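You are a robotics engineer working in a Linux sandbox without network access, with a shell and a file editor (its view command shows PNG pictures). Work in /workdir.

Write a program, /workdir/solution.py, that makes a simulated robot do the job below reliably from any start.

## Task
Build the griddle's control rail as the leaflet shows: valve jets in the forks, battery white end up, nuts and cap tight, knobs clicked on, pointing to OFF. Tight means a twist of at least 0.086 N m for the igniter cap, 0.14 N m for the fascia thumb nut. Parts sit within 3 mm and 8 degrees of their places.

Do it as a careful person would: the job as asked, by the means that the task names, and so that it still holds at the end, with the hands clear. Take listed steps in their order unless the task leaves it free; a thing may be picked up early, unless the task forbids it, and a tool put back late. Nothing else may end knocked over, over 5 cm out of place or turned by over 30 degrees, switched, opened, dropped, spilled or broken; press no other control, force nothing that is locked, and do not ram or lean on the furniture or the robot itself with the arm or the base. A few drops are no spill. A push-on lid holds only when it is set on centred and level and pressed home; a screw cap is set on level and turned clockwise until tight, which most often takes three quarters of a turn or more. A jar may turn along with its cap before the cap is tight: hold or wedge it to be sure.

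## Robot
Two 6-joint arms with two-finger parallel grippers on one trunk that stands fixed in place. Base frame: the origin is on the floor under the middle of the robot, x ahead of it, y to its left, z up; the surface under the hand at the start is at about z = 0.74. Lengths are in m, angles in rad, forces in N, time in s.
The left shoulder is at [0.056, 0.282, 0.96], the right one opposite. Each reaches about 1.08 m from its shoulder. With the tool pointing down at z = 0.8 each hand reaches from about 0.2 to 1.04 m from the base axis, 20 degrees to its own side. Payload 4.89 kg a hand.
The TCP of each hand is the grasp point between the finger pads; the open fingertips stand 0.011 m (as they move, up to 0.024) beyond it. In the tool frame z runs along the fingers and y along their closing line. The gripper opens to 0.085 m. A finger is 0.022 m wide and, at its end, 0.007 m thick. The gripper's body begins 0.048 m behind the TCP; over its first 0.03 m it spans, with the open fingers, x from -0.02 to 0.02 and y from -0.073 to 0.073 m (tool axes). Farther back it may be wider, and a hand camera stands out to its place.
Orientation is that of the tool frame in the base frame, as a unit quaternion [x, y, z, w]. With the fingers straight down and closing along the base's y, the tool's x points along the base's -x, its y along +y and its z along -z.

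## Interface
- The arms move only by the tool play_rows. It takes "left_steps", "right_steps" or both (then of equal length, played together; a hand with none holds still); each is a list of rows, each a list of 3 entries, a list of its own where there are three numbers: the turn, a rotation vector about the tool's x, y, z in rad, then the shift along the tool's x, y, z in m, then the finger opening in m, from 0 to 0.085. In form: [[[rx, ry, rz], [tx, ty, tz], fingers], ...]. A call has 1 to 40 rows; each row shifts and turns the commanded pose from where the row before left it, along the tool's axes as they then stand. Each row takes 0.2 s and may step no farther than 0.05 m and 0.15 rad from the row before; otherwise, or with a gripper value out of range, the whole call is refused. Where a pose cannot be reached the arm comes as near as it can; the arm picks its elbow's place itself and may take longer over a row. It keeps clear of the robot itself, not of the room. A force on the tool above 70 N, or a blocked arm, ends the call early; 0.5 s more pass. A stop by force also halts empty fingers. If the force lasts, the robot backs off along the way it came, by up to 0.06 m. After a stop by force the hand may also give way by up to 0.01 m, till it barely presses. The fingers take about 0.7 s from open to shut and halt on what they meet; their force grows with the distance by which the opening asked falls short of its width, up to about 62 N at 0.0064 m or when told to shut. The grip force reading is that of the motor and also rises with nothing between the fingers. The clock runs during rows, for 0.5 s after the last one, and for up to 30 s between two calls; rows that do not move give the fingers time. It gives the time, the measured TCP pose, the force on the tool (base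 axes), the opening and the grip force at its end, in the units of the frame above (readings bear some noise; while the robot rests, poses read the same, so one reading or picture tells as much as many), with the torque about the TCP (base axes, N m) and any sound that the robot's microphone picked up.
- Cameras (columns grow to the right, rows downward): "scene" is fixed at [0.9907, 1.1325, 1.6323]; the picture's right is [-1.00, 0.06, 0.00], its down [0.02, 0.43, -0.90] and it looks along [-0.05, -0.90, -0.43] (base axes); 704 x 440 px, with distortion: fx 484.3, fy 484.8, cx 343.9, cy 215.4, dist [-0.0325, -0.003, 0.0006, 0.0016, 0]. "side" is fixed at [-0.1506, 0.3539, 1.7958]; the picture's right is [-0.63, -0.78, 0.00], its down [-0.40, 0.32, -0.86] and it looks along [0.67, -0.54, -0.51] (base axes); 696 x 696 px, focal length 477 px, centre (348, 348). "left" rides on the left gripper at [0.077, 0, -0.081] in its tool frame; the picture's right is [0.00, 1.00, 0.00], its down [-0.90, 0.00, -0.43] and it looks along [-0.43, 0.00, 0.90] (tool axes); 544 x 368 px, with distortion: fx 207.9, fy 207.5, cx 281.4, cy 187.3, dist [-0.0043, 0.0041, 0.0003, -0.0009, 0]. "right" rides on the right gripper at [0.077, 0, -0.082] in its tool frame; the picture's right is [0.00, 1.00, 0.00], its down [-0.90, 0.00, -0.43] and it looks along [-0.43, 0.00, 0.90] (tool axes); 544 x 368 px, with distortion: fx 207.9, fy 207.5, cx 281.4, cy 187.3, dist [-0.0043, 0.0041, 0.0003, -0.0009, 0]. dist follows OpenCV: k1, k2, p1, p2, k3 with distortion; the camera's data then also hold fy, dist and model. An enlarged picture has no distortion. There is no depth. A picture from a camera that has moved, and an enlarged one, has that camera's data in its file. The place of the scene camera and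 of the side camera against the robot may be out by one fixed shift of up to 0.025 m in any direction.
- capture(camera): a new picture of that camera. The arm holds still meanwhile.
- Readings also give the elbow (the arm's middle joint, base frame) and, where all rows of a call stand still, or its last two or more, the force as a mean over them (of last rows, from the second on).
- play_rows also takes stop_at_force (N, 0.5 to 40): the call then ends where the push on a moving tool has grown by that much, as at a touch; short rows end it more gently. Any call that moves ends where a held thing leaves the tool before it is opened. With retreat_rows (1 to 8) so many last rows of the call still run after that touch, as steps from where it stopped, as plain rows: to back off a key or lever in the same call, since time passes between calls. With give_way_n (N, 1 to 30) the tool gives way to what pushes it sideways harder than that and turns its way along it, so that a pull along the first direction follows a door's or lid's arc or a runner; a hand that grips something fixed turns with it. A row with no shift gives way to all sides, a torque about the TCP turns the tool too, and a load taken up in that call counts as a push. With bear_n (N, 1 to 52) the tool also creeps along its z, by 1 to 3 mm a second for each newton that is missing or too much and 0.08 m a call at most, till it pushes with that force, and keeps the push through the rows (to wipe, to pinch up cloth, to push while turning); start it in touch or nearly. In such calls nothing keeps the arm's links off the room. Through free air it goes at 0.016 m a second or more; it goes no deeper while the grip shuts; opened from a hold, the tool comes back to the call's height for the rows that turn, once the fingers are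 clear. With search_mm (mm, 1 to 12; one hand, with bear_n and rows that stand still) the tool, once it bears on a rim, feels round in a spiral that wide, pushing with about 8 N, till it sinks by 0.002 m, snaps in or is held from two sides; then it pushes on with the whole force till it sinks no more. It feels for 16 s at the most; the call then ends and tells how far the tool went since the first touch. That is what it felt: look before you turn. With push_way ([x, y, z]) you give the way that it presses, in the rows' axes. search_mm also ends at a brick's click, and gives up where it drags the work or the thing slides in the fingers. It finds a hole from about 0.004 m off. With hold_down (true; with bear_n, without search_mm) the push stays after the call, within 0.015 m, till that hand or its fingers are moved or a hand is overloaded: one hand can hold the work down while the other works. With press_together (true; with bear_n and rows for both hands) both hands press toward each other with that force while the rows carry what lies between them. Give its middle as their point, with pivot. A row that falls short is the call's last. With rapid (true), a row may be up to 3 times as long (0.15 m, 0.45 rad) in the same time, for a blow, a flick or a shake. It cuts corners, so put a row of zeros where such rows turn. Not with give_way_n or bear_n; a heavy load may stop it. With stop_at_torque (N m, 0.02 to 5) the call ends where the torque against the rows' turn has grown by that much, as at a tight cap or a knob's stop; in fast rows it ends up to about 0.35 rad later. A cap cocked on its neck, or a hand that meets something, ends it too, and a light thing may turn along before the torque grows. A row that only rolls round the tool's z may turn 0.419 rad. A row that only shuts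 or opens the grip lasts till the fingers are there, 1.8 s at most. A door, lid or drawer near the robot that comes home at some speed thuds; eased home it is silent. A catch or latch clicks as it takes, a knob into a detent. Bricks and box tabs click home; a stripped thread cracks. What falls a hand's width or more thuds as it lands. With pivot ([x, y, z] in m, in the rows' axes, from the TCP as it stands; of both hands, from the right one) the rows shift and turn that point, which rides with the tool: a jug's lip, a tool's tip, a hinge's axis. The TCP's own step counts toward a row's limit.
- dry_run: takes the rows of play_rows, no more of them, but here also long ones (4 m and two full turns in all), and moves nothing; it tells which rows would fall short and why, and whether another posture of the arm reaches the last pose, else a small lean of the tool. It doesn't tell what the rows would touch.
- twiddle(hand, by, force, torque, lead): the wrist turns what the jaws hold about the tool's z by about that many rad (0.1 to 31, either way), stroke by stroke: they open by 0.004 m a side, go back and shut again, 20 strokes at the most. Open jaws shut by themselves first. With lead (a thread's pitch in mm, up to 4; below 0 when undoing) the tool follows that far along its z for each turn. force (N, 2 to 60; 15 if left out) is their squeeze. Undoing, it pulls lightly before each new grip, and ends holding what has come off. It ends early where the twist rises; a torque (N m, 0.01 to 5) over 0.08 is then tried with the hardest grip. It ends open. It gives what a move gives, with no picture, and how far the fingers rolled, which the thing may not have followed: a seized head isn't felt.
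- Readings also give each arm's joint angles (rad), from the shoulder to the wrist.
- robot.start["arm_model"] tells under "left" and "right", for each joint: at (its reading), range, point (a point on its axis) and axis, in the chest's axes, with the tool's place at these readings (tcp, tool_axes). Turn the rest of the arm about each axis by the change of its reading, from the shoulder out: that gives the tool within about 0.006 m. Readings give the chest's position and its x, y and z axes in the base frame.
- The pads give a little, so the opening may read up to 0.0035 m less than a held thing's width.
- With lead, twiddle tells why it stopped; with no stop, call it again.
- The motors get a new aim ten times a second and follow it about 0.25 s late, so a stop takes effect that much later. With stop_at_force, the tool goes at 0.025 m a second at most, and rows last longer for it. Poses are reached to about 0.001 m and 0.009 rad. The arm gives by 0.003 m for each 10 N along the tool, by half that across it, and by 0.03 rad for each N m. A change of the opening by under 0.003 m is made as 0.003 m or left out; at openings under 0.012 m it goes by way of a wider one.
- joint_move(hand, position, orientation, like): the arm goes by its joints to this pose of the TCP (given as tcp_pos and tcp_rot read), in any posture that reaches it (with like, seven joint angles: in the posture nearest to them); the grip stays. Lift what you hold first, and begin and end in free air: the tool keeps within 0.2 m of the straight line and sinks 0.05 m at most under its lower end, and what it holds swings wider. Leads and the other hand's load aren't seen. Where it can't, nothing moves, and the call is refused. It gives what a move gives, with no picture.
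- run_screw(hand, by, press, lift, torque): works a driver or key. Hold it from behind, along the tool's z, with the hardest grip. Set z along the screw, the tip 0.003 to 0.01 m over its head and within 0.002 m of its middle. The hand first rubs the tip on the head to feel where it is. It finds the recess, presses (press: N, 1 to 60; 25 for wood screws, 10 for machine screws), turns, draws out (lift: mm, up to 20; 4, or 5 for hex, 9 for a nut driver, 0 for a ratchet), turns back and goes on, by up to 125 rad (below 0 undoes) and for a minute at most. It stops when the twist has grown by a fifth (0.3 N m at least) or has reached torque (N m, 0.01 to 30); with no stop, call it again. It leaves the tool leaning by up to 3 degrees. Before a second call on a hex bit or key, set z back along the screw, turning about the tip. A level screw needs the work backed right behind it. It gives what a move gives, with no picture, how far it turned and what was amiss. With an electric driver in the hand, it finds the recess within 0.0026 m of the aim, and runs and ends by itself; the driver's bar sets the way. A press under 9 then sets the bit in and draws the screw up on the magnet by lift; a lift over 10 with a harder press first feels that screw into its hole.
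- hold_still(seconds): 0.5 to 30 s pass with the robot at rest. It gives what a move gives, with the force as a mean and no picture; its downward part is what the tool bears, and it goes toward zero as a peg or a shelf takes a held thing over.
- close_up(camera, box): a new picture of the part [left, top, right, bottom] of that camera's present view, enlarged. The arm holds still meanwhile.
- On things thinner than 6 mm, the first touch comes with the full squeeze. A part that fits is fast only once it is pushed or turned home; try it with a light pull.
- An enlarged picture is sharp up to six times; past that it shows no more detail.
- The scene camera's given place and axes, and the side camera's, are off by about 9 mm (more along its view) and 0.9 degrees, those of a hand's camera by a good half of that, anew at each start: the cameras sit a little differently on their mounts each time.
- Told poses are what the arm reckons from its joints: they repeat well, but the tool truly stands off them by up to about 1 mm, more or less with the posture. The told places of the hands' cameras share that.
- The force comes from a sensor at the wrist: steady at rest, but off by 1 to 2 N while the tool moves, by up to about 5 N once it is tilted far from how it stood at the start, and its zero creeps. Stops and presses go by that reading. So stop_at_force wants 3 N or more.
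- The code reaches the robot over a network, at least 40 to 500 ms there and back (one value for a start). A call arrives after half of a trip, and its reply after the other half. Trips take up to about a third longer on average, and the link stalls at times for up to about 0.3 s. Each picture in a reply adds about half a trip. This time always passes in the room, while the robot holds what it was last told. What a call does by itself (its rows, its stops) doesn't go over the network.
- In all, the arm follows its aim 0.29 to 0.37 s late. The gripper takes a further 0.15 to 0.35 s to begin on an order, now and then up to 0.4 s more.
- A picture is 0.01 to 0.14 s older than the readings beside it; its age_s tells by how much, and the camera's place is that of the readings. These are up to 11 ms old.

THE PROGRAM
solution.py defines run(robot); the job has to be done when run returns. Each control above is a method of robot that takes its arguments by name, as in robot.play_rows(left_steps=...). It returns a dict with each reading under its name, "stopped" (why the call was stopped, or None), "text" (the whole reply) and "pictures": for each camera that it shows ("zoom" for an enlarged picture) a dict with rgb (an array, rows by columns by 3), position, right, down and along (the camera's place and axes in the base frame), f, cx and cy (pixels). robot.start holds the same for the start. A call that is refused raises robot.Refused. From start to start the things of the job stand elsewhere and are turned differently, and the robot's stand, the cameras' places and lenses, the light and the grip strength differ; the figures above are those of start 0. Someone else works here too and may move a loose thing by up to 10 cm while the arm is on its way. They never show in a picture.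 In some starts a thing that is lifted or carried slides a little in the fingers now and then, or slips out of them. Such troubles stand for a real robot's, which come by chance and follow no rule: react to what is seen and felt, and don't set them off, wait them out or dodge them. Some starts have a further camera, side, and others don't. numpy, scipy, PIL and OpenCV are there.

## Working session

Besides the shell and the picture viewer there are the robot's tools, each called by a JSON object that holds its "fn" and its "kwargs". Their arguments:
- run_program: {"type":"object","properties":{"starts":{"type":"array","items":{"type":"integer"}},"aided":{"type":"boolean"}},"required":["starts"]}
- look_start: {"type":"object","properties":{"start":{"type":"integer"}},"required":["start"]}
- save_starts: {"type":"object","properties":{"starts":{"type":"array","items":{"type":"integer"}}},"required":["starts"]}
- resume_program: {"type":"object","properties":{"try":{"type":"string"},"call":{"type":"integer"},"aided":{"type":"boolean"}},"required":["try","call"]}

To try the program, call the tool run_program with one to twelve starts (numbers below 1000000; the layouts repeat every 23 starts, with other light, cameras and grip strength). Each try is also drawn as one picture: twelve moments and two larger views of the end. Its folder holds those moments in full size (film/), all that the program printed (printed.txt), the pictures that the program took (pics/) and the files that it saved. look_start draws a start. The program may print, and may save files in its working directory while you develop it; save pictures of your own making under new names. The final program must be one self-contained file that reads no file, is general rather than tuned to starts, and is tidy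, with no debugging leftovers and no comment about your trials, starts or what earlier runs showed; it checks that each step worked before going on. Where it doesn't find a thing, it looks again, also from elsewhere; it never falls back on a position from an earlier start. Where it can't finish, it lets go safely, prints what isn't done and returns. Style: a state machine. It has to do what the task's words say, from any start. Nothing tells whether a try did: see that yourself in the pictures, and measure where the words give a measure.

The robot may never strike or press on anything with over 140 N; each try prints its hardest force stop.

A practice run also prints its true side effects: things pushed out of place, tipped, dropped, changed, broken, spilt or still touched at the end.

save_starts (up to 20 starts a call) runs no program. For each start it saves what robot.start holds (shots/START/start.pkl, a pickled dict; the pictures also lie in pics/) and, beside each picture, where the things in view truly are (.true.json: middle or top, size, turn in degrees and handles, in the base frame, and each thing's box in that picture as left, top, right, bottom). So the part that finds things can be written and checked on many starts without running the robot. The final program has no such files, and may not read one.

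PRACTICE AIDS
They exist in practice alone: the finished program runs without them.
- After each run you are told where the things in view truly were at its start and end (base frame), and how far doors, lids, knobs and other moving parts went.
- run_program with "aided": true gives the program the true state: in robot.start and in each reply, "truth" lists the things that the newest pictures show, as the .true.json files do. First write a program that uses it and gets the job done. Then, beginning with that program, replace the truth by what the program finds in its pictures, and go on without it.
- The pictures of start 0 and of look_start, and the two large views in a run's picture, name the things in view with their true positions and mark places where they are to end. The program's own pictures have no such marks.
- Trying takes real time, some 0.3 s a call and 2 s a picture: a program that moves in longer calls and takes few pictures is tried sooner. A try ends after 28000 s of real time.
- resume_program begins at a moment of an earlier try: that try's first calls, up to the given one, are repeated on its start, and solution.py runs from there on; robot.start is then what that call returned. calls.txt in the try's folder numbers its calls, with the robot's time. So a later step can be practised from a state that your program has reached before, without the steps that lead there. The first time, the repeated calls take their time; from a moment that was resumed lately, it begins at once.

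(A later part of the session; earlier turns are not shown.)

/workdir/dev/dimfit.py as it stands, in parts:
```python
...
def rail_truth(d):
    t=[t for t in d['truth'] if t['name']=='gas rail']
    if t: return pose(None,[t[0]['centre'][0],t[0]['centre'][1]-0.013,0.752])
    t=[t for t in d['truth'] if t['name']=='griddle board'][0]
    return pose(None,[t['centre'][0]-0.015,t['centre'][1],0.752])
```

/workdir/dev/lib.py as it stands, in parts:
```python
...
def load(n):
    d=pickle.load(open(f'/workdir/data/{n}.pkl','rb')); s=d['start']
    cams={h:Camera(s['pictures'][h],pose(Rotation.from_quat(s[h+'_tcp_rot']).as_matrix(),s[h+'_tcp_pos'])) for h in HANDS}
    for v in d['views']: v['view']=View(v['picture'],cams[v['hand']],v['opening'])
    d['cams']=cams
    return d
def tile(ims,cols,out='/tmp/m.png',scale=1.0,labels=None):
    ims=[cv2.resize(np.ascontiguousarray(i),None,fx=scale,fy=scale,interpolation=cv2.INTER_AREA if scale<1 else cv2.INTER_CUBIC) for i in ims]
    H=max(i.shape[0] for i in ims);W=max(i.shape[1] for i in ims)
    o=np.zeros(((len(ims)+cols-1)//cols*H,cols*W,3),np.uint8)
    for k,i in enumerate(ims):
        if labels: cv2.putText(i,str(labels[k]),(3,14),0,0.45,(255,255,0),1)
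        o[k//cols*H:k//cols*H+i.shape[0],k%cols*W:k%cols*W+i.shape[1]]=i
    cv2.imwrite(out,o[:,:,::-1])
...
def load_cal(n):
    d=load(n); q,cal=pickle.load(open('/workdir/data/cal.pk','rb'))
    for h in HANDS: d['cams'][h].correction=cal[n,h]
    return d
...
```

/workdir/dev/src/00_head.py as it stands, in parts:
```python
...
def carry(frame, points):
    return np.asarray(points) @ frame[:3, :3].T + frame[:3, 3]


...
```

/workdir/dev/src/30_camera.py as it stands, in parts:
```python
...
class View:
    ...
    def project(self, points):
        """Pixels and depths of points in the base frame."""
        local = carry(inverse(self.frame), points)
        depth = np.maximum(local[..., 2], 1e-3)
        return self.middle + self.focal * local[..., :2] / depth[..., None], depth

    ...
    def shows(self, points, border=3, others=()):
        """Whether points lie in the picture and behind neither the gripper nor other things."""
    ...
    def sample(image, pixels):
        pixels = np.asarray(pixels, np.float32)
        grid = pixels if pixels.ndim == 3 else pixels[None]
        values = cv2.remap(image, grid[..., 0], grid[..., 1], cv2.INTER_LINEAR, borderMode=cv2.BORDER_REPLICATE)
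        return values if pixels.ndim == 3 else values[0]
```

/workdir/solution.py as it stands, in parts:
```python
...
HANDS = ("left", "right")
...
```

```bash
cd /workdir && cat dev/src/25_parts.py dev/src/30_camera.py dev/src/40_fit.py
```

```text
# --------------------------------------------------------------------------
# The parts. Each frame has its origin under the part's middle; on the finished rail all frames are
# parallel, with x toward the forks and y toward the gas inlet.
# --------------------------------------------------------------------------

SOCKETS = (145, 80, -80, -145)
POSTS = (195, -195)
BOARD_HEIGHT = 12 * MM
BOARD_SPAN = (-150, 180), (-420, 420)


def rail_pieces():
    pieces = [block("black", (-16, 16), (-210, 210), (15, 39), 1.0),
              block("steel", (-16, 16), (-16, 16), (39, 51)),
              lathe("brass", (210, 11), (220, 11), at=(0, 0, 27), axis=Y, sides=6, outlined=False),
              lathe("brass", (220, 7), (236, 7), at=(0, 0, 27), axis=Y, sides=12, outlined=False)]
    for side in (-1, 1):
        pieces += [stroke((13.8 * side, -13, 51), (13.8 * side, 13, 51)),
                   stroke((-13, 13.8 * side, 51), (13, 13.8 * side, 51)),
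                   block("steel", (-50, 50), (170 * side - 14.7, 170 * side + 14.7), (0, 3))]
    for y in SOCKETS:
        pieces += [lathe("brass", (39, 11.9), (51, 11.9), at=(0, y, 0)), rim(6.6, (0, y, 50)), rim(7.7, (0, y, 51)),
                   block("steel", (24.3, 31.7), (y + 5.7, y + 8.7), (39, 61.3)),
                   block("steel", (24.3, 31.7), (y - 8.7, y - 5.7), (39, 61.3)),
                   block("steel", (16, 32), (y - 9, y + 9), (36, 39), outlined=False)]
    for y in POSTS:
        pieces += [lathe("steel", (39, 8), (75, 8), at=(0, y, 0)),
                   lathe("steel", (75, 2.8), (91.2, 2.8), (92, 2.0), at=(0, y, 0), sides=12)]
    return pieces


def fascia_pieces():
    pieces = [block("sage", (-29, 29), (-215, 215), (9.3, 11)),
              block("sage", (-29, -27.6), (-215, 215), (0, 9.3)), block("sage", (27.6, 29), (-215, 215), (0, 9.3)),
              rim(11.7, (0, 0, 11))]
    for y in SOCKETS:
        pieces += [rim(5.3, (0, y, 11)), rim(27, (0, y, 11))]
    return pieces + [rim(4, (0, y, 11)) for y in POSTS]


RAIL = Shape(*rail_pieces(), spacing=2)
FASCIA = Shape(*fascia_pieces(), spacing=3)
BOARD = Shape(block("mat", *BOARD_SPAN, (-12, 0)), spacing=12)
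VALVE = Shape(lathe("brass", (0, 5.5), (0.8, 6.3), (11, 6.3)),
              block("brass", (-10.9, 10.9), (-10.9, 10.9), (11, 33), 1.2),
              lathe("brass", (33, 4), (60.5, 4), (61.3, 3.2), sides=16),
              lathe("brass", (11, 4.4), (32, 4.4), at=(0, 0, 17), axis=X, sides=16),
              lathe("brass", (32.6, 4.8), (40.8, 4.8), at=(0, 0, 17), axis=X, sides=16))
BARREL = Shape(block("black", (-13, 13), (-13, 13), (0, 12)),
               lathe("black", (12, 13.5), (33.2, 13.5), (34, 12.7)),
               lathe("black", (34, 10.5), (52.2, 10.5), (52.9, 9.8)), rim(8.4, (0, 0, 52.9)))
BATTERY = Shape(lathe("green", (0, 7.1), (35, 7.1)), lathe("white", (35, 7.1), (48.3, 7.1)),
                lathe("steel", (48.3, 2.5), (50, 2.5), sides=12))
CAP = Shape(lathe("black", (0, 14.6), (21.8, 14.6), (22.7, 13.8)),
            lathe("red", (22.7, 11.1), (24.5, 11.1), (27.5, 8.1)), rim(11.3, (0, 0, 0), -Z))
NUT = Shape(lathe("steel", (0, 6.6), (3.8, 6.6)), lathe("steel", (3.8, 10.85), (13.5, 10.85)),
            rim(3.4, (0, 0, 13.5)), rim(3.4, (0, 0, 0), -Z))
KNOB = Shape(lathe("brown", (0, 17.9), (5, 17.9), (7, 15.9)),
             lathe("brown", (7, 12.1), (23.2, 12.1), (25.2, 10.1)),
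             block("brown", (9, 19.2), (-4.4, 4.4), (7, 23.3), 1.3),
             block("white", (0, 11.5), (-1.6, 1.6), (25.2, 25.7)),
             block("white", (12, 18), (-1.6, 1.6), (23.3, 23.8)), rim(4.6, (0, 0, 0), -Z))
STAND = Shape(lathe("beech", (0, 14), (10, 14)), rim(7, (0, 0, 10)), spacing=2)


def fingertip(opening):
    """How far the fingertips stand beyond the TCP."""
    return np.sqrt(0.0575 ** 2 - (opening / 2 - 0.0055) ** 2) - 0.0332


def link(width, *corners):
    """A flat link of the gripper from its (y, z) outline."""
    return Solid(np.array([(x, y, z) for x in (-width, width) for y, z in corners]) * MM, "black", False)


@functools.cache
def _gripper(opening, fingers_only):
    pad, tip = opening / 2, fingertip(opening * MM) / MM
    knee = 55.2 + 6.9 * opening / 85, -63.5 - 23.8 * opening / 85
    pieces = [block("black", (-31, 31), (-38, 38), (-95, -65), 8, False),
              lathe("black", (-240, 40), (-95, 40), sides=12, outlined=False),
              Solid(np.array([(x, y, z) for x, z in ((56, -87), (97, -68), (108, -92), (66, -112), (35, -125))
                              for y in (-23, 23)]) * MM, "other", False)]
    for side in (-1, 1):
        outlines = [(11, (pad, tip), (pad + 7.3, tip), (pad + 8.5, tip - 38), (pad, tip - 38)),
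                    (13.5, (pad + 5, tip - 20), (pad + 12, tip - 22), (pad + 31, tip - 48), (pad + 28, tip - 57),
                     (pad + 2, tip - 48)),
                    (19.5, (pad + 2, tip - 42), (pad + 12, tip - 40), (20, -80), (8, -76)),
                    (9, (pad + 21, tip - 52), (pad + 30, tip - 46), (knee[0] + 7, knee[1]), (knee[0], knee[1] - 7),
                     (30, -90))]
        pieces += [link(width, *[(side * y, z) for y, z in corners]) for width, *corners in outlines]
    return Shape(*pieces[3 * fingers_only:], spacing=5)


def gripper_shape(opening, fingers_only=False):
    return _gripper(round(opening / MM), fingers_only)


# --------------------------------------------------------------------------
# Cameras
# --------------------------------------------------------------------------

def told_pose(picture):
    axes = np.array([picture["right"], picture["down"], picture["along"]], float).T
    return pose(Rotation.from_matrix(axes).as_matrix(), picture["position"])


class Camera:
    """A hand's camera. Its mount is told only roughly; correction holds what was measured on top of that."""

    def __init__(self, picture, tool):
        self.mount = inverse(tool) @ told_pose(picture)
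        self.correction = np.eye(4)
        self.focal, self.middle = picture["f"], np.array([picture["cx"], picture["cy"]])
        self.size = np.array(picture["rgb"].shape[1::-1])

    def box_round(self, tool, centre, radius):
        local = carry(inverse(tool @ self.mount @ self.correction), centre)
        depth = max(local[2], 0.02)
        half = self.focal * radius * np.linalg.norm(local) / depth ** 2 * self.size / self.size[1]
        half = np.clip(half, self.size / 12, self.size / 2)
        middle = np.clip(self.middle + self.focal * local[:2] / depth, half, self.size - half)
        return np.round(np.concatenate([middle - half, middle + half])).astype(int).tolist()

    def tool_for(self, centre, distance, heading, slant, lean=0.0):
        """The tool pose from which the camera sees a point at that distance, heading and angle off the vertical."""
        rotation = turn(Z, heading) @ TOOL_DOWN @ turn(Y, -lean)
        sight = turn(Z, heading) @ [np.sin(slant), 0, -np.cos(slant)]
        return pose(rotation, centre - distance * sight - rotation @ self.mount[:3, 3])


class View:
    """One undistorted picture with the place it was taken from."""

    def __init__(self, picture, camera, opening):
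        self.rgb = np.ascontiguousarray(picture["rgb"])
        self.camera, self.opening = camera, opening
        self.told = told_pose(picture)
        self.tool = self.told @ inverse(camera.mount)
        self.focal = float(picture["f"])
        self.middle = np.array([picture["cx"], picture["cy"]]) - 0.5
        self.size = np.array(self.rgb.shape[1::-1])

        self.tones = cv2.GaussianBlur(np.log(self.rgb.astype(np.float32) + 24), (0, 0), 0.7)
        self.blockers = [(gripper_shape(opening, fingers_only=True), self.tool)]

    @property
    def frame(self):
        return self.told @ self.camera.correction

    @property
    def eye(self):
        return self.frame[:3, 3]

    def project(self, points):
        """Pixels and depths of points in the base frame."""
        local = carry(inverse(self.frame), points)
        depth = np.maximum(local[..., 2], 1e-3)
        return self.middle + self.focal * local[..., :2] / depth[..., None], depth

    def on_level(self, pixels, level):
        """Where the pixels' lines of sight meet a level plane."""
        pixels = np.asarray(pixels, float)
        rays = np.concatenate([(pixels - self.middle) / self.focal, np.ones(pixels.shape[:-1] + (1,))], axis=-1)
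        rays = rays @ self.frame[:3, :3].T
        return self.eye + rays * (level - self.eye[2]) / np.minimum(rays[..., 2:], -1e-3)

    def shows(self, points, border=3, others=()):
        """Whether points lie in the picture and behind neither the gripper nor other things."""
        pixels, _ = self.project(points)
        shown = np.all((pixels > border) & (pixels < self.size - 1 - border), axis=1)
        for shape, frame in [*self.blockers, *others]:
            back = inverse(frame)
            shown[shown] = ~shape.hides(carry(back, points[shown]), carry(back, self.eye))
        return shown

    @staticmethod
    def sample(image, pixels):
        pixels = np.asarray(pixels, np.float32)
        grid = pixels if pixels.ndim == 3 else pixels[None]
        values = cv2.remap(image, grid[..., 0], grid[..., 1], cv2.INTER_LINEAR, borderMode=cv2.BORDER_REPLICATE)
        return values if pixels.ndim == 3 else values[0]


# --------------------------------------------------------------------------
# Fitting shapes to the edges in pictures
# --------------------------------------------------------------------------

FAINT_EDGE = 0.012


@dataclass
class Edges:
    """A shape's edge samples in one view, and where the picture's edges lie across them."""
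    view: View
    points: np.ndarray
    pixels: np.ndarray
    normals: np.ndarray
    scale: np.ndarray
    outline: np.ndarray
    offsets: np.ndarray = None
    strengths: np.ndarray = None

    @classmethod
    def of(cls, shape, frame, view, others=()):
        index, outline = shape.seen_edges(carry(inverse(frame), view.eye))
        points = carry(frame, shape.edge_points[index])
        pixels, depth = view.project(points)
        runs = view.project(points + MM * shape.tangents[index] @ frame[:3, :3].T)[0] - pixels
        lengths = np.linalg.norm(runs, axis=1)
        scale = view.focal / depth
        kept = view.shows(points, others=others) & (lengths > 0.3 * MM * scale)
        normals = runs[kept, ::-1] * [1, -1] / lengths[kept, None]
        return cls(view, points[kept], pixels[kept], normals, scale[kept], outline[kept])

    def seek(self, reach, shift=(0, 0)):
        """Finds the likeliest edge within reach of each sample."""
        self.offsets, self.strengths = np.zeros((2, len(self.points)))
        if not len(self.points):
            return self
        span = max(reach * self.scale.mean(), 1.5)
        step = max(0.7, span / 10)
        steps = step * np.arange(-int(span / step) - 3, int(span / step) + 4)
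        across = (self.pixels + shift)[:, None] + steps[:, None] * self.normals[:, None]
        along = (self.normals[:, ::-1] * [1, -1])[:, None] * max(1.0, 0.3 * MM * self.scale.mean())
        profile = sum(View.sample(self.view.tones, across + side * along) for side in (-1, 0, 1)) / 3
        slope = np.linalg.norm(profile[:, 2:] - profile[:, :-2], axis=2) / (2 * min(step, 1.2) * np.sqrt(3))
        before, here, after = slope[:, :-2], slope[:, 1:-1], slope[:, 2:]
        worth = np.where((here >= before) & (here > after) & (here > FAINT_EDGE),
                         np.sqrt(here) * np.exp(-(steps[2:-2] / span) ** 2), 0)
        rows, best = np.arange(len(worth)), worth.argmax(axis=1)
        before, here, after = before[rows, best], here[rows, best], after[rows, best]
        fine = 0.5 * (before - after) / np.minimum(before - 2 * here + after, -1e-9)
        self.offsets = steps[2:-2][best] + step * np.clip(fine, -0.5, 0.5) + self.normals @ shift
        self.strengths = np.where(worth[rows, best] > 0, here / (here + 3 * FAINT_EDGE), 0)
        return self

    def weights(self, spread):
        """Robust weights, given how far off a true edge may still be."""
        sigma = np.hypot(0.5, spread * self.scale)
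        return self.strengths / (sigma ** 2 * (1 + (self.offsets / sigma) ** 2) ** 2)

    def rates(self, frame):
        """How the offsets follow a turn and a shift of the shape, about and along a frame's axes."""
        camera = self.view.frame
        slope = (self.pixels - self.view.middle) / self.view.focal
        pull = np.column_stack([self.normals, -np.sum(self.normals * slope, axis=1)]) * self.scale[:, None]
        pull = pull @ camera[:3, :3].T @ frame[:3, :3]
        return np.hstack([np.cross(carry(inverse(frame), self.points), pull), pull])

    def support(self):
        """For each sample, how well an edge bears it out, from 0 to 1."""
        sigma = np.hypot(0.9, 0.3 * MM * self.scale)
        return np.minimum(1, 1.6 * self.strengths) * np.exp(-0.5 * (self.offsets / sigma) ** 2)


def twisted(twist):
    return pose(turn(twist[:3]), twist[3:])


def slack(tilt, yaw, across, height):
    """How far a pose may be from its guess: radians about, and metres along, the axes of its frame."""
    return np.array([tilt, tilt, yaw, across, across, height])


FREE = slack(0.5, 0.5, 0.02, 0.02)
EDGE_TRUST = 0.1


def fit(shape, guess, views, freedom=FREE, reaches=(3, 2, 1.2, 0.8, 0.6), axes=None, others=()):
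    """Moves a shape from the guess until its edges lie on those of the views. Reaches are in millimetres."""
    anchor = pose(guess[:3, :3] if axes is None else axes, carry(guess, shape.centre))
    twist, frame = np.zeros(6), guess
    for reach in reaches:
        matches = [Edges.of(shape, frame, view, others).seek(reach * MM) for view in views]
        rates = [m.rates(pose(anchor[:3, :3], carry(frame, shape.centre))) for m in matches]
        for spread in (1.0, 0.5, 0.3):
            matrix, vector = np.diag(freedom ** -2.0), -twist / freedom ** 2
            for match, rate in zip(matches, rates):
                weighted = rate.T * EDGE_TRUST * match.weights(spread * reach * MM)
                matrix, vector = matrix + weighted @ rate, vector + weighted @ match.offsets
            change = np.linalg.solve(matrix, vector)
            twist = twist + change
            for match, rate in zip(matches, rates):
                match.offsets = match.offsets - rate @ change
        frame = anchor @ twisted(twist) @ inverse(anchor) @ guess
    return frame


def edge_support(shape, frame, views, others=()):
    """The share of a shape's edges that the views bear out; outlines count double."""
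    matches = [Edges.of(shape, frame, view, others).seek(0.7 * MM) for view in views]
    weights = np.concatenate([1.0 + m.outline for m in matches])
    return float(np.concatenate([m.support() for m in matches]) @ weights / max(weights.sum(), 30))
```

```bash
cd /workdir && cat dev/src/60_arm.py dev/lib.py dev/exp/collect.py dev/build.sh
```

```text
# --------------------------------------------------------------------------
# Arms
# --------------------------------------------------------------------------

TRAVEL_HEIGHT = 0.19
WIDE_OPEN = 0.085


class Arm:
    """One arm with its gripper and camera. It keeps track of the pose last commanded."""

    ROW_SHIFT, ROW_TURN, ROW_ROLL, MOST_ROWS = 0.048, 0.145, 0.4, 40

    def __init__(self, robot, hand, table):
        self.robot, self.hand = robot, hand
        self.kinematics = Kinematics(robot.start, hand)
        self.reply = robot.start
        self.aim, self.doubt = self.tool, 1.0
        self.opening = min(self.reply[hand + "_opening"], WIDE_OPEN)
        self.camera = Camera(robot.start["pictures"][hand], self.tool)
        self.travel_level = table + TRAVEL_HEIGHT
        self.held = None

    @property
    def tool(self):
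        return pose(Rotation.from_quat(self.reply[self.hand + "_tcp_rot"]).as_matrix(),
                    self.reply[self.hand + "_tcp_pos"])

    @property
    def width(self):
        return self.reply[self.hand + "_opening"]

    @property
    def force(self):
        return np.array(self.reply[self.hand + "_ft_force"])

    @property
    def moment(self):
        return np.array(self.reply[self.hand + "_moment"])

    def _resync(self):
        self.aim, self.doubt = self.tool, 25.0

    def play(self, path, loaded=False, **options):
        """Runs through poses, one to a row. Returns why it was stopped, or None."""
        for first in range(0, len(path), self.MOST_ROWS):
            rows = []
            for target in path[first:first + self.MOST_ROWS]:
                shift = self.aim[:3, :3].T @ (target[:3, 3] - self.aim[:3, 3])
                rows.append([turn_between(self.aim, target).round(7).tolist(), shift.round(7).tolist(),
                             float(self.opening)])
                self.aim = target
            self.reply = self.robot.play_rows(**{self.hand + "_steps": rows}, **options)
            if self.reply["stopped"] or "bear_n" in options or "give_way_n" in options:
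                self._resync()
                return self.reply["stopped"]
        if not loaded:
            gain = 1.0 if gap(self.aim, self.tool) > 3 * MM else self.doubt / (self.doubt + 1)
            self.aim = blend(self.aim, self.tool, gain)
            self.doubt = self.doubt * (1 - gain) + 0.02 if gain < 1 else 1.0
        return None

    def _rows_needed(self, start, end, step):
        spin = turn_between(start, end)
        only_roll = gap(start, end) < 1e-9 and np.hypot(spin[0], spin[1]) < 1e-9
        return max(gap(start, end) / step, np.linalg.norm(spin) / (self.ROW_ROLL if only_roll else self.ROW_TURN))

    def line(self, start, end, step=ROW_SHIFT):
        count = max(1, int(np.ceil(self._rows_needed(start, end, step))))
        return [blend(start, end, (i + 1) / count) for i in range(count)]

    def _resample(self, corners):
        """Evenly spaced rows along a dense chain of poses."""
        costs = np.cumsum([0] + [max(gap(a, b) / self.ROW_SHIFT, np.linalg.norm(turn_between(a, b)) / self.ROW_TURN)
                                 for a, b in zip(corners, corners[1:])])
        marks = np.linspace(0, costs[-1], max(1, int(np.ceil(costs[-1]))) + 1)[1:]
        places = np.interp(marks, costs + 1e-9 * np.arange(len(costs)), np.arange(len(costs)))
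        return [blend(corners[min(int(p), len(corners) - 2)], corners[min(int(p), len(corners) - 2) + 1],
                      p - min(int(p), len(corners) - 2)) for p in places[:-1]] + [corners[-1]]

    def sweep(self, start, end):
        """Rows from one pose to another that stay within reach and within the wrist's range."""
        kinematics = self.kinematics
        rolls = kinematics.roll(start), kinematics.roll(end)
        lean = Rotation.from_matrix(swing(start[:3, 2], end[:3, 2])).as_rotvec()
        count = int(max(gap(start, end) / 0.03, abs(rolls[1] - rolls[0]) / 0.15, np.linalg.norm(lean) / 0.15)) + 1
        between = [kinematics.rolled(start[:3, 3] + s * (end[:3, 3] - start[:3, 3]), turn(lean, s) @ start[:3, 2],
                                     rolls[0] + s * (rolls[1] - rolls[0])) for s in np.arange(1, count) / count]
        return self._resample([start] + between + [end])

    def _raised(self, tool, level):
        if tool[2, 3] >= level:
            return tool
        position, _ = self.kinematics.drawn_in(np.array([tool[0, 3], tool[1, 3], level]), tool[:3, 2])
        return pose(tool[:3, :3], position)

    def _free_move(self, path):
        if self.play(path + path[-1:]):
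            raise Setback(f"the {self.hand} arm was stopped on its way: {self.reply['stopped']}")
        if gap(self.tool, path[-1]) > 6 * MM:
            raise Setback(f"the {self.hand} arm fell short of its aim")

    def go(self, target, step=ROW_SHIFT):
        """A straight move through free air."""
        self._free_move(self.line(self.aim, target, step))

    def travel(self, target, level=None):
        """Up to a safe level, across, and down to the target."""
        level = self.travel_level if level is None else level
        corners = [self.aim, self._raised(self.aim, level), self._raised(target, level), target]
        path = []
        for start, end in zip(corners, corners[1:]):
            if start is not end:
                path += self.sweep(start, end)
        self._free_move(path)

    def touch(self, target, force, step=0.003):
        """Moves straight toward the target until it feels the force. True if it did."""
        return self.play(self.line(self.aim, target, step), stop_at_force=force) is not None

    def bear(self, force, rows=3, **options):
        """Pushes with a steady force along the tool, or along push_way."""
        return self.play([self.aim] * rows, bear_n=force, **options)

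    def set_fingers(self, opening):
        self.opening = float(np.clip(opening, 0, WIDE_OPEN))
        self.play([self.aim], loaded=True)

    def twiddle(self, **options):
        self.reply = self.robot.twiddle(hand=self.hand, **options)
        self.opening = min(self.width, WIDE_OPEN)
        self._resync()

    def look(self, centre=None, radius=None, box=None):
        """An enlarged picture of a ball of space, or of a box in the camera's view."""
        if box is None:
            box = self.camera.box_round(self.tool, centre, radius)
        picture = self.robot.close_up(camera=self.hand, box=box)["pictures"]["zoom"]
        return View(picture, self.camera, self.width)

"""dev helpers: loads the sources into this namespace"""
import glob as _g, pickle, time, sys
for _f in sorted(_g.glob('/workdir/dev/src/*.py')):
    exec(compile(open(_f).read(), _f, 'exec'))
np.set_printoptions(precision=4, suppress=True, linewidth=160)
def load(n):
    d=pickle.load(open(f'/workdir/data/{n}.pkl','rb')); s=d['start']
    cams={h:Camera(s['pictures'][h],pose(Rotation.from_quat(s[h+'_tcp_rot']).as_matrix(),s[h+'_tcp_pos'])) for h in HANDS}
    for v in d['views']: v['view']=View(v['picture'],cams[v['hand']],v['opening'])
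    d['cams']=cams
    return d
def tile(ims,cols,out='/tmp/m.png',scale=1.0,labels=None):
    ims=[cv2.resize(np.ascontiguousarray(i),None,fx=scale,fy=scale,interpolation=cv2.INTER_AREA if scale<1 else cv2.INTER_CUBIC) for i in ims]
    H=max(i.shape[0] for i in ims);W=max(i.shape[1] for i in ims)
    o=np.zeros(((len(ims)+cols-1)//cols*H,cols*W,3),np.uint8)
    for k,i in enumerate(ims):
        if labels: cv2.putText(i,str(labels[k]),(3,14),0,0.45,(255,255,0),1)
        o[k//cols*H:k//cols*H+i.shape[0],k%cols*W:k%cols*W+i.shape[1]]=i
    cv2.imwrite(out,o[:,:,::-1])
def overlay(view,items,zoom=1,others=()):
    im=cv2.resize(view.rgb,None,fx=zoom,fy=zoom,interpolation=cv2.INTER_CUBIC) if zoom!=1 else view.rgb.copy()
    for shape,frame in items:
        e=Edges.of(shape,frame,view,others).seek(0.7*MM)
        for p,s in zip((e.pixels+0.5)*zoom-0.5,e.support()):
            cv2.circle(im,tuple(np.round(p*16).astype(int)),16,(0,255,0) if s>0.5 else (255,0,255),-1,cv2.LINE_AA,4)
    return im
def load_cal(n):
    d=load(n); q,cal=pickle.load(open('/workdir/data/cal.pk','rb'))
    for h in HANDS: d['cams'][h].correction=cal[n,h]
    return d
def hulls(view,shape,frame,im=None):
    im=view.rgb.copy() if im is None else im
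    for s in shape.solids:
        p,z=view.project(carry(frame,s.corners))
        if z.min()>0.005: cv2.polylines(im,[cv2.convexHull(np.round(p).astype(np.int32))],True,(0,255,0),1)
    return im
import pickle, os
def run(robot):
    arms={h:Arm(robot,h,0.74) for h in HANDS}
    out=dict(start={k:v for k,v in robot.start.items()},views=[])
    truth={}
    def note(r):
        for t in r.get('truth',[]): truth[(t['name'],tuple(t['centre']))]=t
    note(robot.start)
    def snap(arm,tag,centre=None,radius=None,box=None,**info):
        if box is None: box=arm.camera.box_round(arm.tool,centre,radius)
        r=robot.close_up(camera=arm.hand,box=box); note(r)
        out['views'].append(dict(tag=tag,hand=arm.hand,picture=r['pictures']['zoom'],opening=arm.width,**info))
    def park(arm):
        arm.travel(pose(TOOL_DOWN,[0.45,0.55 if arm.hand=='left' else -0.6,1.05]))
    park(arms['right'])
    fas=[t for t in truth.values() if t['name']=='control fascia'][0]
    for h in HANDS:
        arm=arms[h]
        sgn=1 if h=='left' else -1
        for y in ((0.44,0.18) if h=='left' else (-0.12,-0.37,-0.62)):
            T=arm.camera.tool_for(np.array([0.80,y,0.74]),0.39,-sgn*np.pi/2,0)
            T[:3,3]=arm.kinematics.drawn_in(T[:3,3],T[:3,2])[0]
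            arm.travel(T)
            snap(arm,'survey',box=[110,0,453,232])
        rail=[t for t in truth.values() if t['name']=='gas rail']
        if not rail: snap(arm,'wide',box=[0,0,544,368]); rail=[t for t in truth.values() if t['name']=='gas rail']
        rail=rail[0]['centre'] if rail else np.array([t for t in truth.values() if t['name']=='griddle board'][0]['centre'])+[-0.015,0.013,0]
        ry=rail[1]-0.013; sgn=1 if h=='left' else -1
        P=np.array([rail[0],ry+sgn*0.16,0.80])
        for dist,hd,sl,lean in ((0.26,0,0.1,0),(0.16,0,0.5,0),(0.16,1.5,0.5,0),(0.16,-1.5,0.5,0),(0.16,sgn*-2.4,0.5,0),(0.17,0,1.0,0.6),(0.17,-sgn*0.9,0.9,0.5)):
            T=arm.camera.tool_for(P,dist,hd,sl,lean)
            T[2,3]=max(T[2,3],0.88)
            T[:3,3]=arm.kinematics.drawn_in(T[:3,3],T[:3,2])[0]
            if not arm.kinematics.reaches(T): print('skip',h,dist,hd); continue
            arm.travel(T,0.88); snap(arm,'calib',P,0.05)
        for t in list(truth.values()):
            if t['name'] in('gas rail','griddle board','griddle leaflet','control fascia'): continue
            c=np.array(t['centre'])
            if (c[1]>ry+0.03)!=(h=='left'): continue
            big=t['name'] in('gas valve','igniter barrel','igniter battery')
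            for k,(hd,sl) in enumerate(((0,0.35),(-sgn*1.3,0.6))):
                T=arm.camera.tool_for(c,0.19,hd,sl,0.1*k)
                T[:3,3]=arm.kinematics.drawn_in(T[:3,3],T[:3,2])[0]
                arm.travel(T,0.87 if gap(T,arm.tool)>0.12 else 0.8); snap(arm,'part',c,0.048 if big else 0.036,truth=t)
        if h=='left': park(arm)
    out['truth']=list(truth.values())
    pickle.dump(out,open('/workdir/data/%s.pkl'%os.getcwd().split('start')[-1],'wb'))
    print(len(out['views']))
#!/bin/bash
# build.sh [extra.py] : concatenates the sources (and an experiment, which may redefine run) into solution.py
cd /workdir; cat dev/src/*.py "$@" > solution.py; python3 -m py_compile solution.py && wc -l solution.py
```

```bash
cd /workdir && cat dev/dimfit.py dev/models0.py && ls start0/pics shots/0 && python3 -c "
import json;print(json.dumps(json.load(open('shots/0/pics/'+[f for f in __import__('os').listdir('shots/0/pics') if 'side.true' in f][0])))[:3000])"
```

```text
from lib import *
from scipy.spatial import cKDTree
def dim_rates(build,q,keys):
    S=build(q); D=[]
    for k in keys:
        S2=build({**q,k:q[k]+0.01})
        A=np.hstack([S.edge_points,S.tangents**2*1e-3]);B=np.hstack([S2.edge_points,S2.tangents**2*1e-3])
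        dist,i=cKDTree(B).query(A)
        dd=(S2.edge_points[i]-S.edge_points)/0.01
        dd[dist>0.05e-3]=0
        D.append(dd)
    return S,np.stack(D,-1),cKDTree(S.edge_points)
def joint(build,q,keys,groups,reaches,cams=(),qsig=2.0,verbose=True):
    """groups: list of dict(frame,views,freedom). cams: cameras to be refined"""
    q=dict(q);cams=list(cams); nk=len(keys)
    for g in groups: g.setdefault('tw',np.zeros(6))
    for reach in reaches:
        S,D,tree=dim_rates(build,q,keys)
        n=nk+6*len(groups)+6*len(cams); Ms=[]
        for gi,g in enumerate(groups):
            for v in g['views']:
                m=Edges.of(S,g['frame'],v,g.get('others',())).seek(reach*MM)
                if len(m.points)<5: continue
                r=m.rates(g['frame']); idx=tree.query(carry(inverse(g['frame']),m.points))[1]
                cols=list(range(nk))+list(range(nk+6*gi,nk+6*gi+6)); J=[np.einsum('nd,ndk->nk',r[:,3:],D[idx]),r]
                if v.camera in cams:
                    c=nk+6*len(groups)+6*cams.index(v.camera); cols+=list(range(c,c+6)); J.append(-m.rates(v.frame))
                Ms.append((m,np.array(cols),np.hstack(J)))
        tot=np.zeros(n)
        pri=np.concatenate([np.full(nk,qsig)]+[g['freedom'] for g in groups]+[[.012]*3+[.005]*3]*len(cams))
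        off=np.concatenate([np.zeros(nk)]+[g['tw'] for g in groups]+[np.r_[Rotation.from_matrix(c.correction[:3,:3]).as_rotvec(),c.correction[:3,3]] for c in cams])
        for sp in (1,.6,.35):
            H=np.diag(pri**-2.);b=-(off+tot)/pri**2
            for m,cols,J in Ms:
                W=J.T*0.1*m.weights(sp*reach*MM); H[np.ix_(cols,cols)]+=W@J; b[cols]+=W@m.offsets
            dx=np.linalg.solve(H,b); tot+=dx
            for m,cols,J in Ms: m.offsets=m.offsets-J@dx[cols]
        for i,k in enumerate(keys): q[k]+=tot[i]
        for gi,g in enumerate(groups):
            t=tot[nk+6*gi:nk+6*gi+6]; g['tw']=g['tw']+t; g['frame']=g['frame']@twisted(t)
        for ci,c in enumerate(cams):
            o=nk+6*len(groups)+6*ci; c.correction=c.correction@twisted(tot[o:o+6])
    if verbose: print('support',round(np.mean(np.concatenate([m.support() for m,_,_ in Ms])),3),{k:round(float(v),2) for k,v in q.items()})
    return q
def rail_truth(d):
    t=[t for t in d['truth'] if t['name']=='gas rail']
    if t: return pose(None,[t[0]['centre'][0],t[0]['centre'][1]-0.013,0.752])
    t=[t for t in d['truth'] if t['name']=='griddle board'][0]
    return pose(None,[t['centre'][0]-0.015,t['centre'][1],0.752])
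RAILP=dict(w=13,top=34,bot=9,end=210,s1=85,s2=145,sr=10,sb=6.6,st=44,pw=14.5,pi=12.3,pt=43,py=195,pr=7,ptop=78,sd=2.8,stop=92,fy=168,fw=12,ft=3,
  k0=24,k1=32,ki=5,ko=7.5,kt=62,kb=34)
def rail_shape(q):
    g=type('G',(),q)
    P=[block('black',(-g.w,g.w),(-g.end,g.end),(g.bot,g.top),1.0)]
    for s in (-1,1):
        for y in (g.s1,g.s2):
            P+=[lathe('brass',(g.top,g.sr),(g.st,g.sr),at=(0,s*y,0)),rim(g.sb,(0,s*y,g.st))]
            for t in (-1,1):
                P.append(block('steel',(g.k0,g.k1),sorted((s*y+t*g.ki,s*y+t*g.ko)),(g.kb,g.kt)))
        P+=[lathe('steel',(g.top,g.pr),(g.ptop,g.pr),at=(0,s*g.py,0)),lathe('steel',(g.ptop,g.sd),(g.stop,g.sd),at=(0,s*g.py,0),sides=12),
            block('steel',(-50,50),(s*g.fy-g.fw,s*g.fy+g.fw),(0,g.ft))]
    P.append(block('steel',(-g.pw,g.pw),(-g.pw,g.pw),(g.top,g.pt)))
    for s in (-1,1):
        P+=[stroke((s*g.pi,-g.pi,g.pt),(s*g.pi,g.pi,g.pt)),stroke((-g.pi,s*g.pi,g.pt),(g.pi,s*g.pi,g.pt))]
    return Shape(*P,spacing=2)
def G(q): return type('G',(),q)
VALVEP=dict(sr=6,b0=11,b1=35,bw=11,tr=3.5,top=61.5,jz=20,jr=4,j1=32,j2=41,hr=4.7)
def valve_shape(q):
    g=G(q)
    return Shape(lathe('brass',(0,g.sr-.8),(.8,g.sr),(g.b0,g.sr)),block('brass',(-g.bw,g.bw),(-g.bw,g.bw),(g.b0,g.b1),1.0),
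      lathe('brass',(g.b1,g.tr),(g.top-.8,g.tr),(g.top,g.tr-.8),sides=16),lathe('brass',(g.bw,g.jr),(g.j1,g.jr),at=(0,0,g.jz),axis=X,sides=16),
      lathe('brass',(g.j1+.5,g.hr),(g.j2,g.hr),at=(0,0,g.jz),axis=X,sides=6))
BARRELP=dict(bw=13.5,b1=12,r1=13,z1=34,r2=10,top=53,bore=7.6)
def barrel_shape(q):
    g=G(q)
    return Shape(block('black',(-g.bw,g.bw),(-g.bw,g.bw),(0,g.b1)),lathe('black',(g.b1,g.r1),(g.z1-.8,g.r1),(g.z1,g.r1-.8)),lathe('black',(g.z1,g.r2),(g.top-.7,g.r2),(g.top,g.r2-.7)),rim(g.bore,(0,0,g.top)))
BATP=dict(r=7.1,wz=36,top=49,nr=2.6,nz=50.3)
def bat_shape(q):
    g=G(q)
    return Shape(lathe('green',(0,g.r),(g.wz,g.r)),lathe('white',(g.wz,g.r),(g.top,g.r)),lathe('steel',(g.top,g.nr),(g.nz,g.nr),sides=12))
CAPP=dict(r=14.2,z1=23,rr=10.5,z2=25.2,r3=7.6,top=28,bore=10.3)
def cap_shape(q):
    g=G(q)
    return Shape(lathe('black',(0,g.r),(g.z1-.8,g.r),(g.z1,g.r-.8)),lathe('red',(g.z1,g.rr),(g.z2,g.rr),(g.top,g.r3)),rim(g.bore,(0,0,0),-Z))
NUTP=dict(br=6,z0=4,r=10.9,top=14,bore=3.4)
def nut_shape(q):
    g=G(q)
    return Shape(lathe('steel',(0,g.br),(g.z0,g.br)),lathe('steel',(g.z0,g.r),(g.top,g.r)),rim(g.bore,(0,0,g.top)),rim(g.bore,(0,0,0),-Z))
KNOBP=dict(r0=18,z0=6,r1=16,z1=8,r2=12.3,z2=24,r3=10.5,top=25.5,f1=19,fw=4,fz=23,lw=1.4,l1=17.5)
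def knob_shape(q):
    g=G(q)
    return Shape(lathe('brown',(0,g.r0),(g.z0,g.r0),(g.z1,g.r1)),lathe('brown',(g.z1,g.r2),(g.z2,g.r2),(g.top,g.r3)),block('brown',(9,g.f1),(-g.fw,g.fw),(g.z1,g.fz),1.2),
      block('white',(0,11.5),(-g.lw,g.lw),(g.top,g.top+.4)),block('white',(12,g.l1),(-g.lw,g.lw),(g.fz,g.fz+.4)),rim(3.7,(0,0,0),-Z))
PM={'gas valve':(valve_shape,VALVEP,0.015),'igniter barrel':(barrel_shape,BARRELP,0),'igniter battery':(bat_shape,BATP,0),'igniter cap':(cap_shape,CAPP,0),'fascia thumb nut':(nut_shape,NUTP,0),'burner knob':(knob_shape,KNOBP,0.0005)}
def upright_truth(t):
    R=turn(Z,np.radians(t['yaw']+90))
    return pose(R,np.array([t['centre'][0],t['centre'][1],t['foot_top_z'][0]])-R@X*PM[t['name']][2])
shots/0:
pics
start.pkl

start0/pics:
000_left.json
000_left.png
000_right.json
000_right.png
000_scene.json
000_scene.png
000_side.json
000_side.png
{"time_s": 0.0, "things": [{"name": "gas valve", "centre": [0.934, 0.297, 0.783], "size": [0.022, 0.052, 0.062], "yaw": -42.0, "tilt": 0, "foot_top_z": [0.752, 0.813], "box": [98, 490, 120, 508]}, {"name": "gas valve", "centre": [0.751, 0.214, 0.783], "size": [0.022, 0.052, 0.062], "yaw": 58.0, "tilt": 0, "foot_top_z": [0.752, 0.813]}, {"name": "gas valve", "centre": [0.658, 0.285, 0.783], "size": [0.022, 0.052, 0.062], "yaw": 84.0, "tilt": 0, "foot_top_z": [0.752, 0.813]}, {"name": "gas valve", "centre": [0.839, 0.268, 0.783], "size": [0.022, 0.052, 0.062], "yaw": 95.0, "tilt": 0, "foot_top_z": [0.752, 0.813], "box": [122, 503, 137, 526]}, {"name": "igniter barrel", "centre": [0.699, 0.148, 0.778], "size": [0.027, 0.027, 0.053], "yaw": -30.0, "tilt": 0, "foot_top_z": [0.752, 0.805]}, {"name": "igniter battery", "centre": [0.636, 0.017, 0.765], "size": [0.014, 0.014, 0.05], "yaw": -115.0, "tilt": 0, "foot_top_z":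 [0.74, 0.791]}, {"name": "control fascia", "centre": [0.925, -0.065, 0.757], "size": [0.43, 0.058, 0.011], "yaw": -90.0, "tilt": 0, "foot_top_z": [0.752, 0.763], "box": [160, 416, 295, 489]}, {"name": "burner knob", "centre": [0.744, -0.505, 0.753], "size": [0.036, 0.037, 0.026], "yaw": 88.0, "tilt": 0, "foot_top_z": [0.74, 0.766], "box": [370, 418, 380, 429]}, {"name": "burner knob", "centre": [0.67, -0.471, 0.765], "size": [0.036, 0.037, 0.026], "yaw": 120.0, "tilt": 0, "foot_top_z": [0.752, 0.778], "box": [377, 430, 389, 442]}, {"name": "burner knob", "centre": [0.894, -0.357, 0.765], "size": [0.036, 0.037, 0.026], "yaw": -160.0, "tilt": 0, "foot_top_z": [0.752, 0.778], "box": [308, 410, 319, 421]}, {"name": "burner knob", "centre": [0.772, -0.454, 0.765], "size": [0.036, 0.037, 0.026], "yaw": -91.0, "tilt": 0, "foot_top_z": [0.752, 0.778], "box": [353, 416, 364, 428]}, {"name": "igniter cap", "centre": [0.608, -0.164, 0.754], "size": [0.029, 0.029, 0.028], "yaw": -98.0, "tilt": 0, "foot_top_z": [0.74, 0.768], "box": [312, 490, 322, 504]}, {"name": "fascia thumb nut", "centre": [0.631, -0.22, 0.747], "size": [0.022, 0.022, 0.014], "yaw": 64.0, "tilt": 0, "foot_top_z": [0.74, 0.754], "box": [324, 479, 332, 487]}, {"name": "fascia thumb nut", "centre": [0.67, -0.247, 0.759], "size": [0.022, 0.022, 0.014], "yaw": -84.0, "tilt": 0, "foot_top_z": [0.752, 0.766], "box": [324, 465, 331, 472]}, {"name": "gas rail", "centre": [0.795, -0.052, 0.798], "size": [0.446, 0.1, 0.092], "yaw": -90.0, "tilt": 0, "foot_top_z": [0.752, 0.844], "box": [172, 423, 313, 508]}]}
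```

View /workdir/start0/pics/000_side.png

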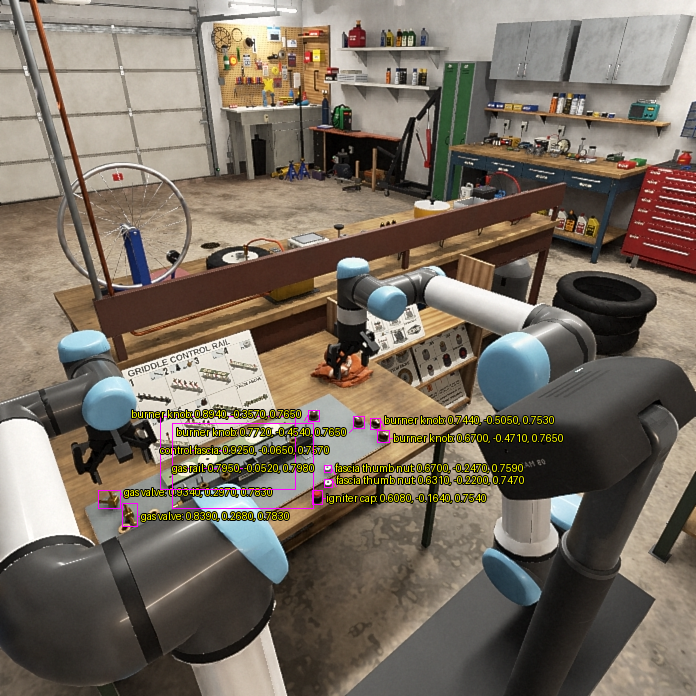

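View /workdir/start0/pics/000_scene.png

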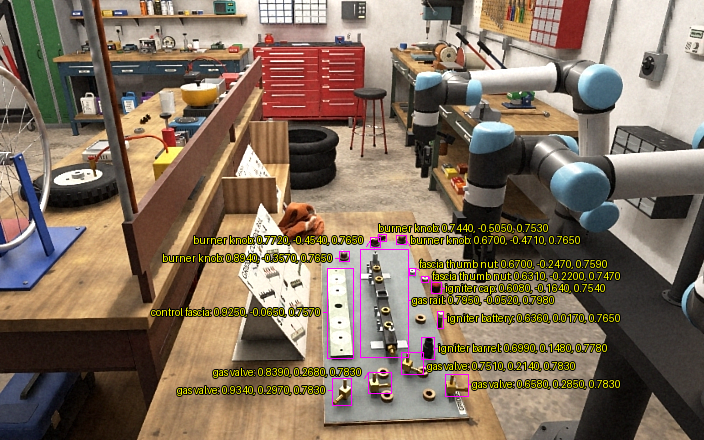

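```bash
cd /workdir/dev && python3 -c "
from lib import *
d=load_cal(11); e=load_cal(14)
ims=[v['view'].rgb for v in d['views'] if v['tag']=='survey']
print(ims[0].shape)
tile(ims+[[v['view'].rgb for v in e['views'] if v['tag']=='survey'][3]],2,scale=0.9)
"
```

```text
(371, 544, 3)
```

View /tmp/m.png

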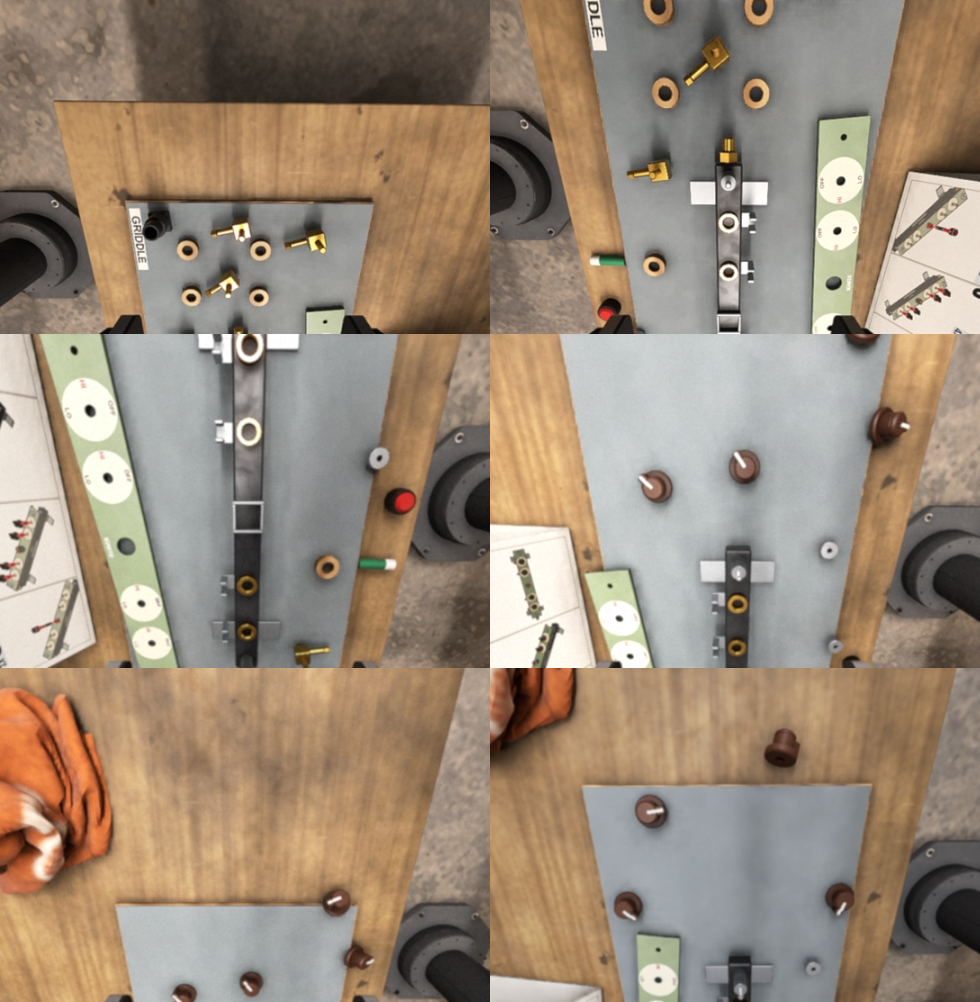

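```bash
cd /workdir/dev && cat > /tmp/a.py <<'E'
from lib import *
from models0 import upright_truth
from dimfit import rail_truth
# exposure / cast constancy per camera: mat colour in each view
for n in (0,3,11,14,17,19):
    d=load_cal(n); R=rail_truth(d)
    g=np.stack(np.meshgrid(np.arange(-.14,.17,.01),np.arange(-.41,.41,.01),[0]),-1).reshape(-1,3); P=carry(R,g)
    for h in HANDS:
        out=[]
        for v in d['views']:
            if v['hand']!=h: continue
            w=v['view']; s=w.shows(P)
            if s.sum()<40: continue
            c=np.median(w.sample(w.rgb,w.project(P[s])[0]).astype(float),0)
            out.append([c[1],100*np.log(c[0]/c[1]),100*np.log(c[2]/c[1])])
        out=np.array(out); print(n,h,'G',np.percentile(out[:,0],[0,25,50,75,100]).round(),'u',np.percentile(out[:,1],[10,50,90]).round(),'v',np.percentile(out[:,2],[10,50,90]).round())
E
python3 /tmp/a.py 2>&1 || (cp /tmp/a.py ./_a.py && python3 _a.py)
```

```text
Traceback (most recent call last):
  File "/tmp/a.py", line 1, in <module>
    from lib import *
ModuleNotFoundError: No module named 'lib'
0 left G [120. 140. 143. 157. 178.] u [0. 0. 3.] v [-11.  -6.  -4.]
0 right G [109. 160. 167. 172. 192.] u [-28. -27. -26.] v [10. 10. 11.]
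3 left G [123. 132. 148. 155. 166.] u [-2. -2.  4.] v [-7. -5. -5.]
3 right G [120. 146. 156. 167. 184.] u [-5. -4. -3.] v [-5. -3. -3.]
11 left G [111. 128. 139. 150. 173.] u [-1.  0.  3.] v [-6. -2. -2.]
11 right G [111. 145. 149. 159. 184.] u [-3. -2. -1.] v [-1.  0.  1.]
14 left G [ 75. 116. 134. 140. 153.] u [-5. -4. -1.] v [-2.  3.  4.]
14 right G [102. 118. 126. 136. 167.] u [-4. -3. -3.] v [2. 3. 3.]
17 left G [131. 154. 171. 178. 203.] u [-3. -3.  2.] v [-3.  1.  2.]
17 right G [112. 164. 172. 181. 212.] u [-3. -2. -1.] v [-0.  1.  2.]
19 left G [128. 145. 154. 161. 162.] u [-1. -1. -0.] v [-6. -3. -3.]
19 right G [135. 152. 162. 171. 200.] u [4. 5. 7.] v [-8. -7. -7.]
```

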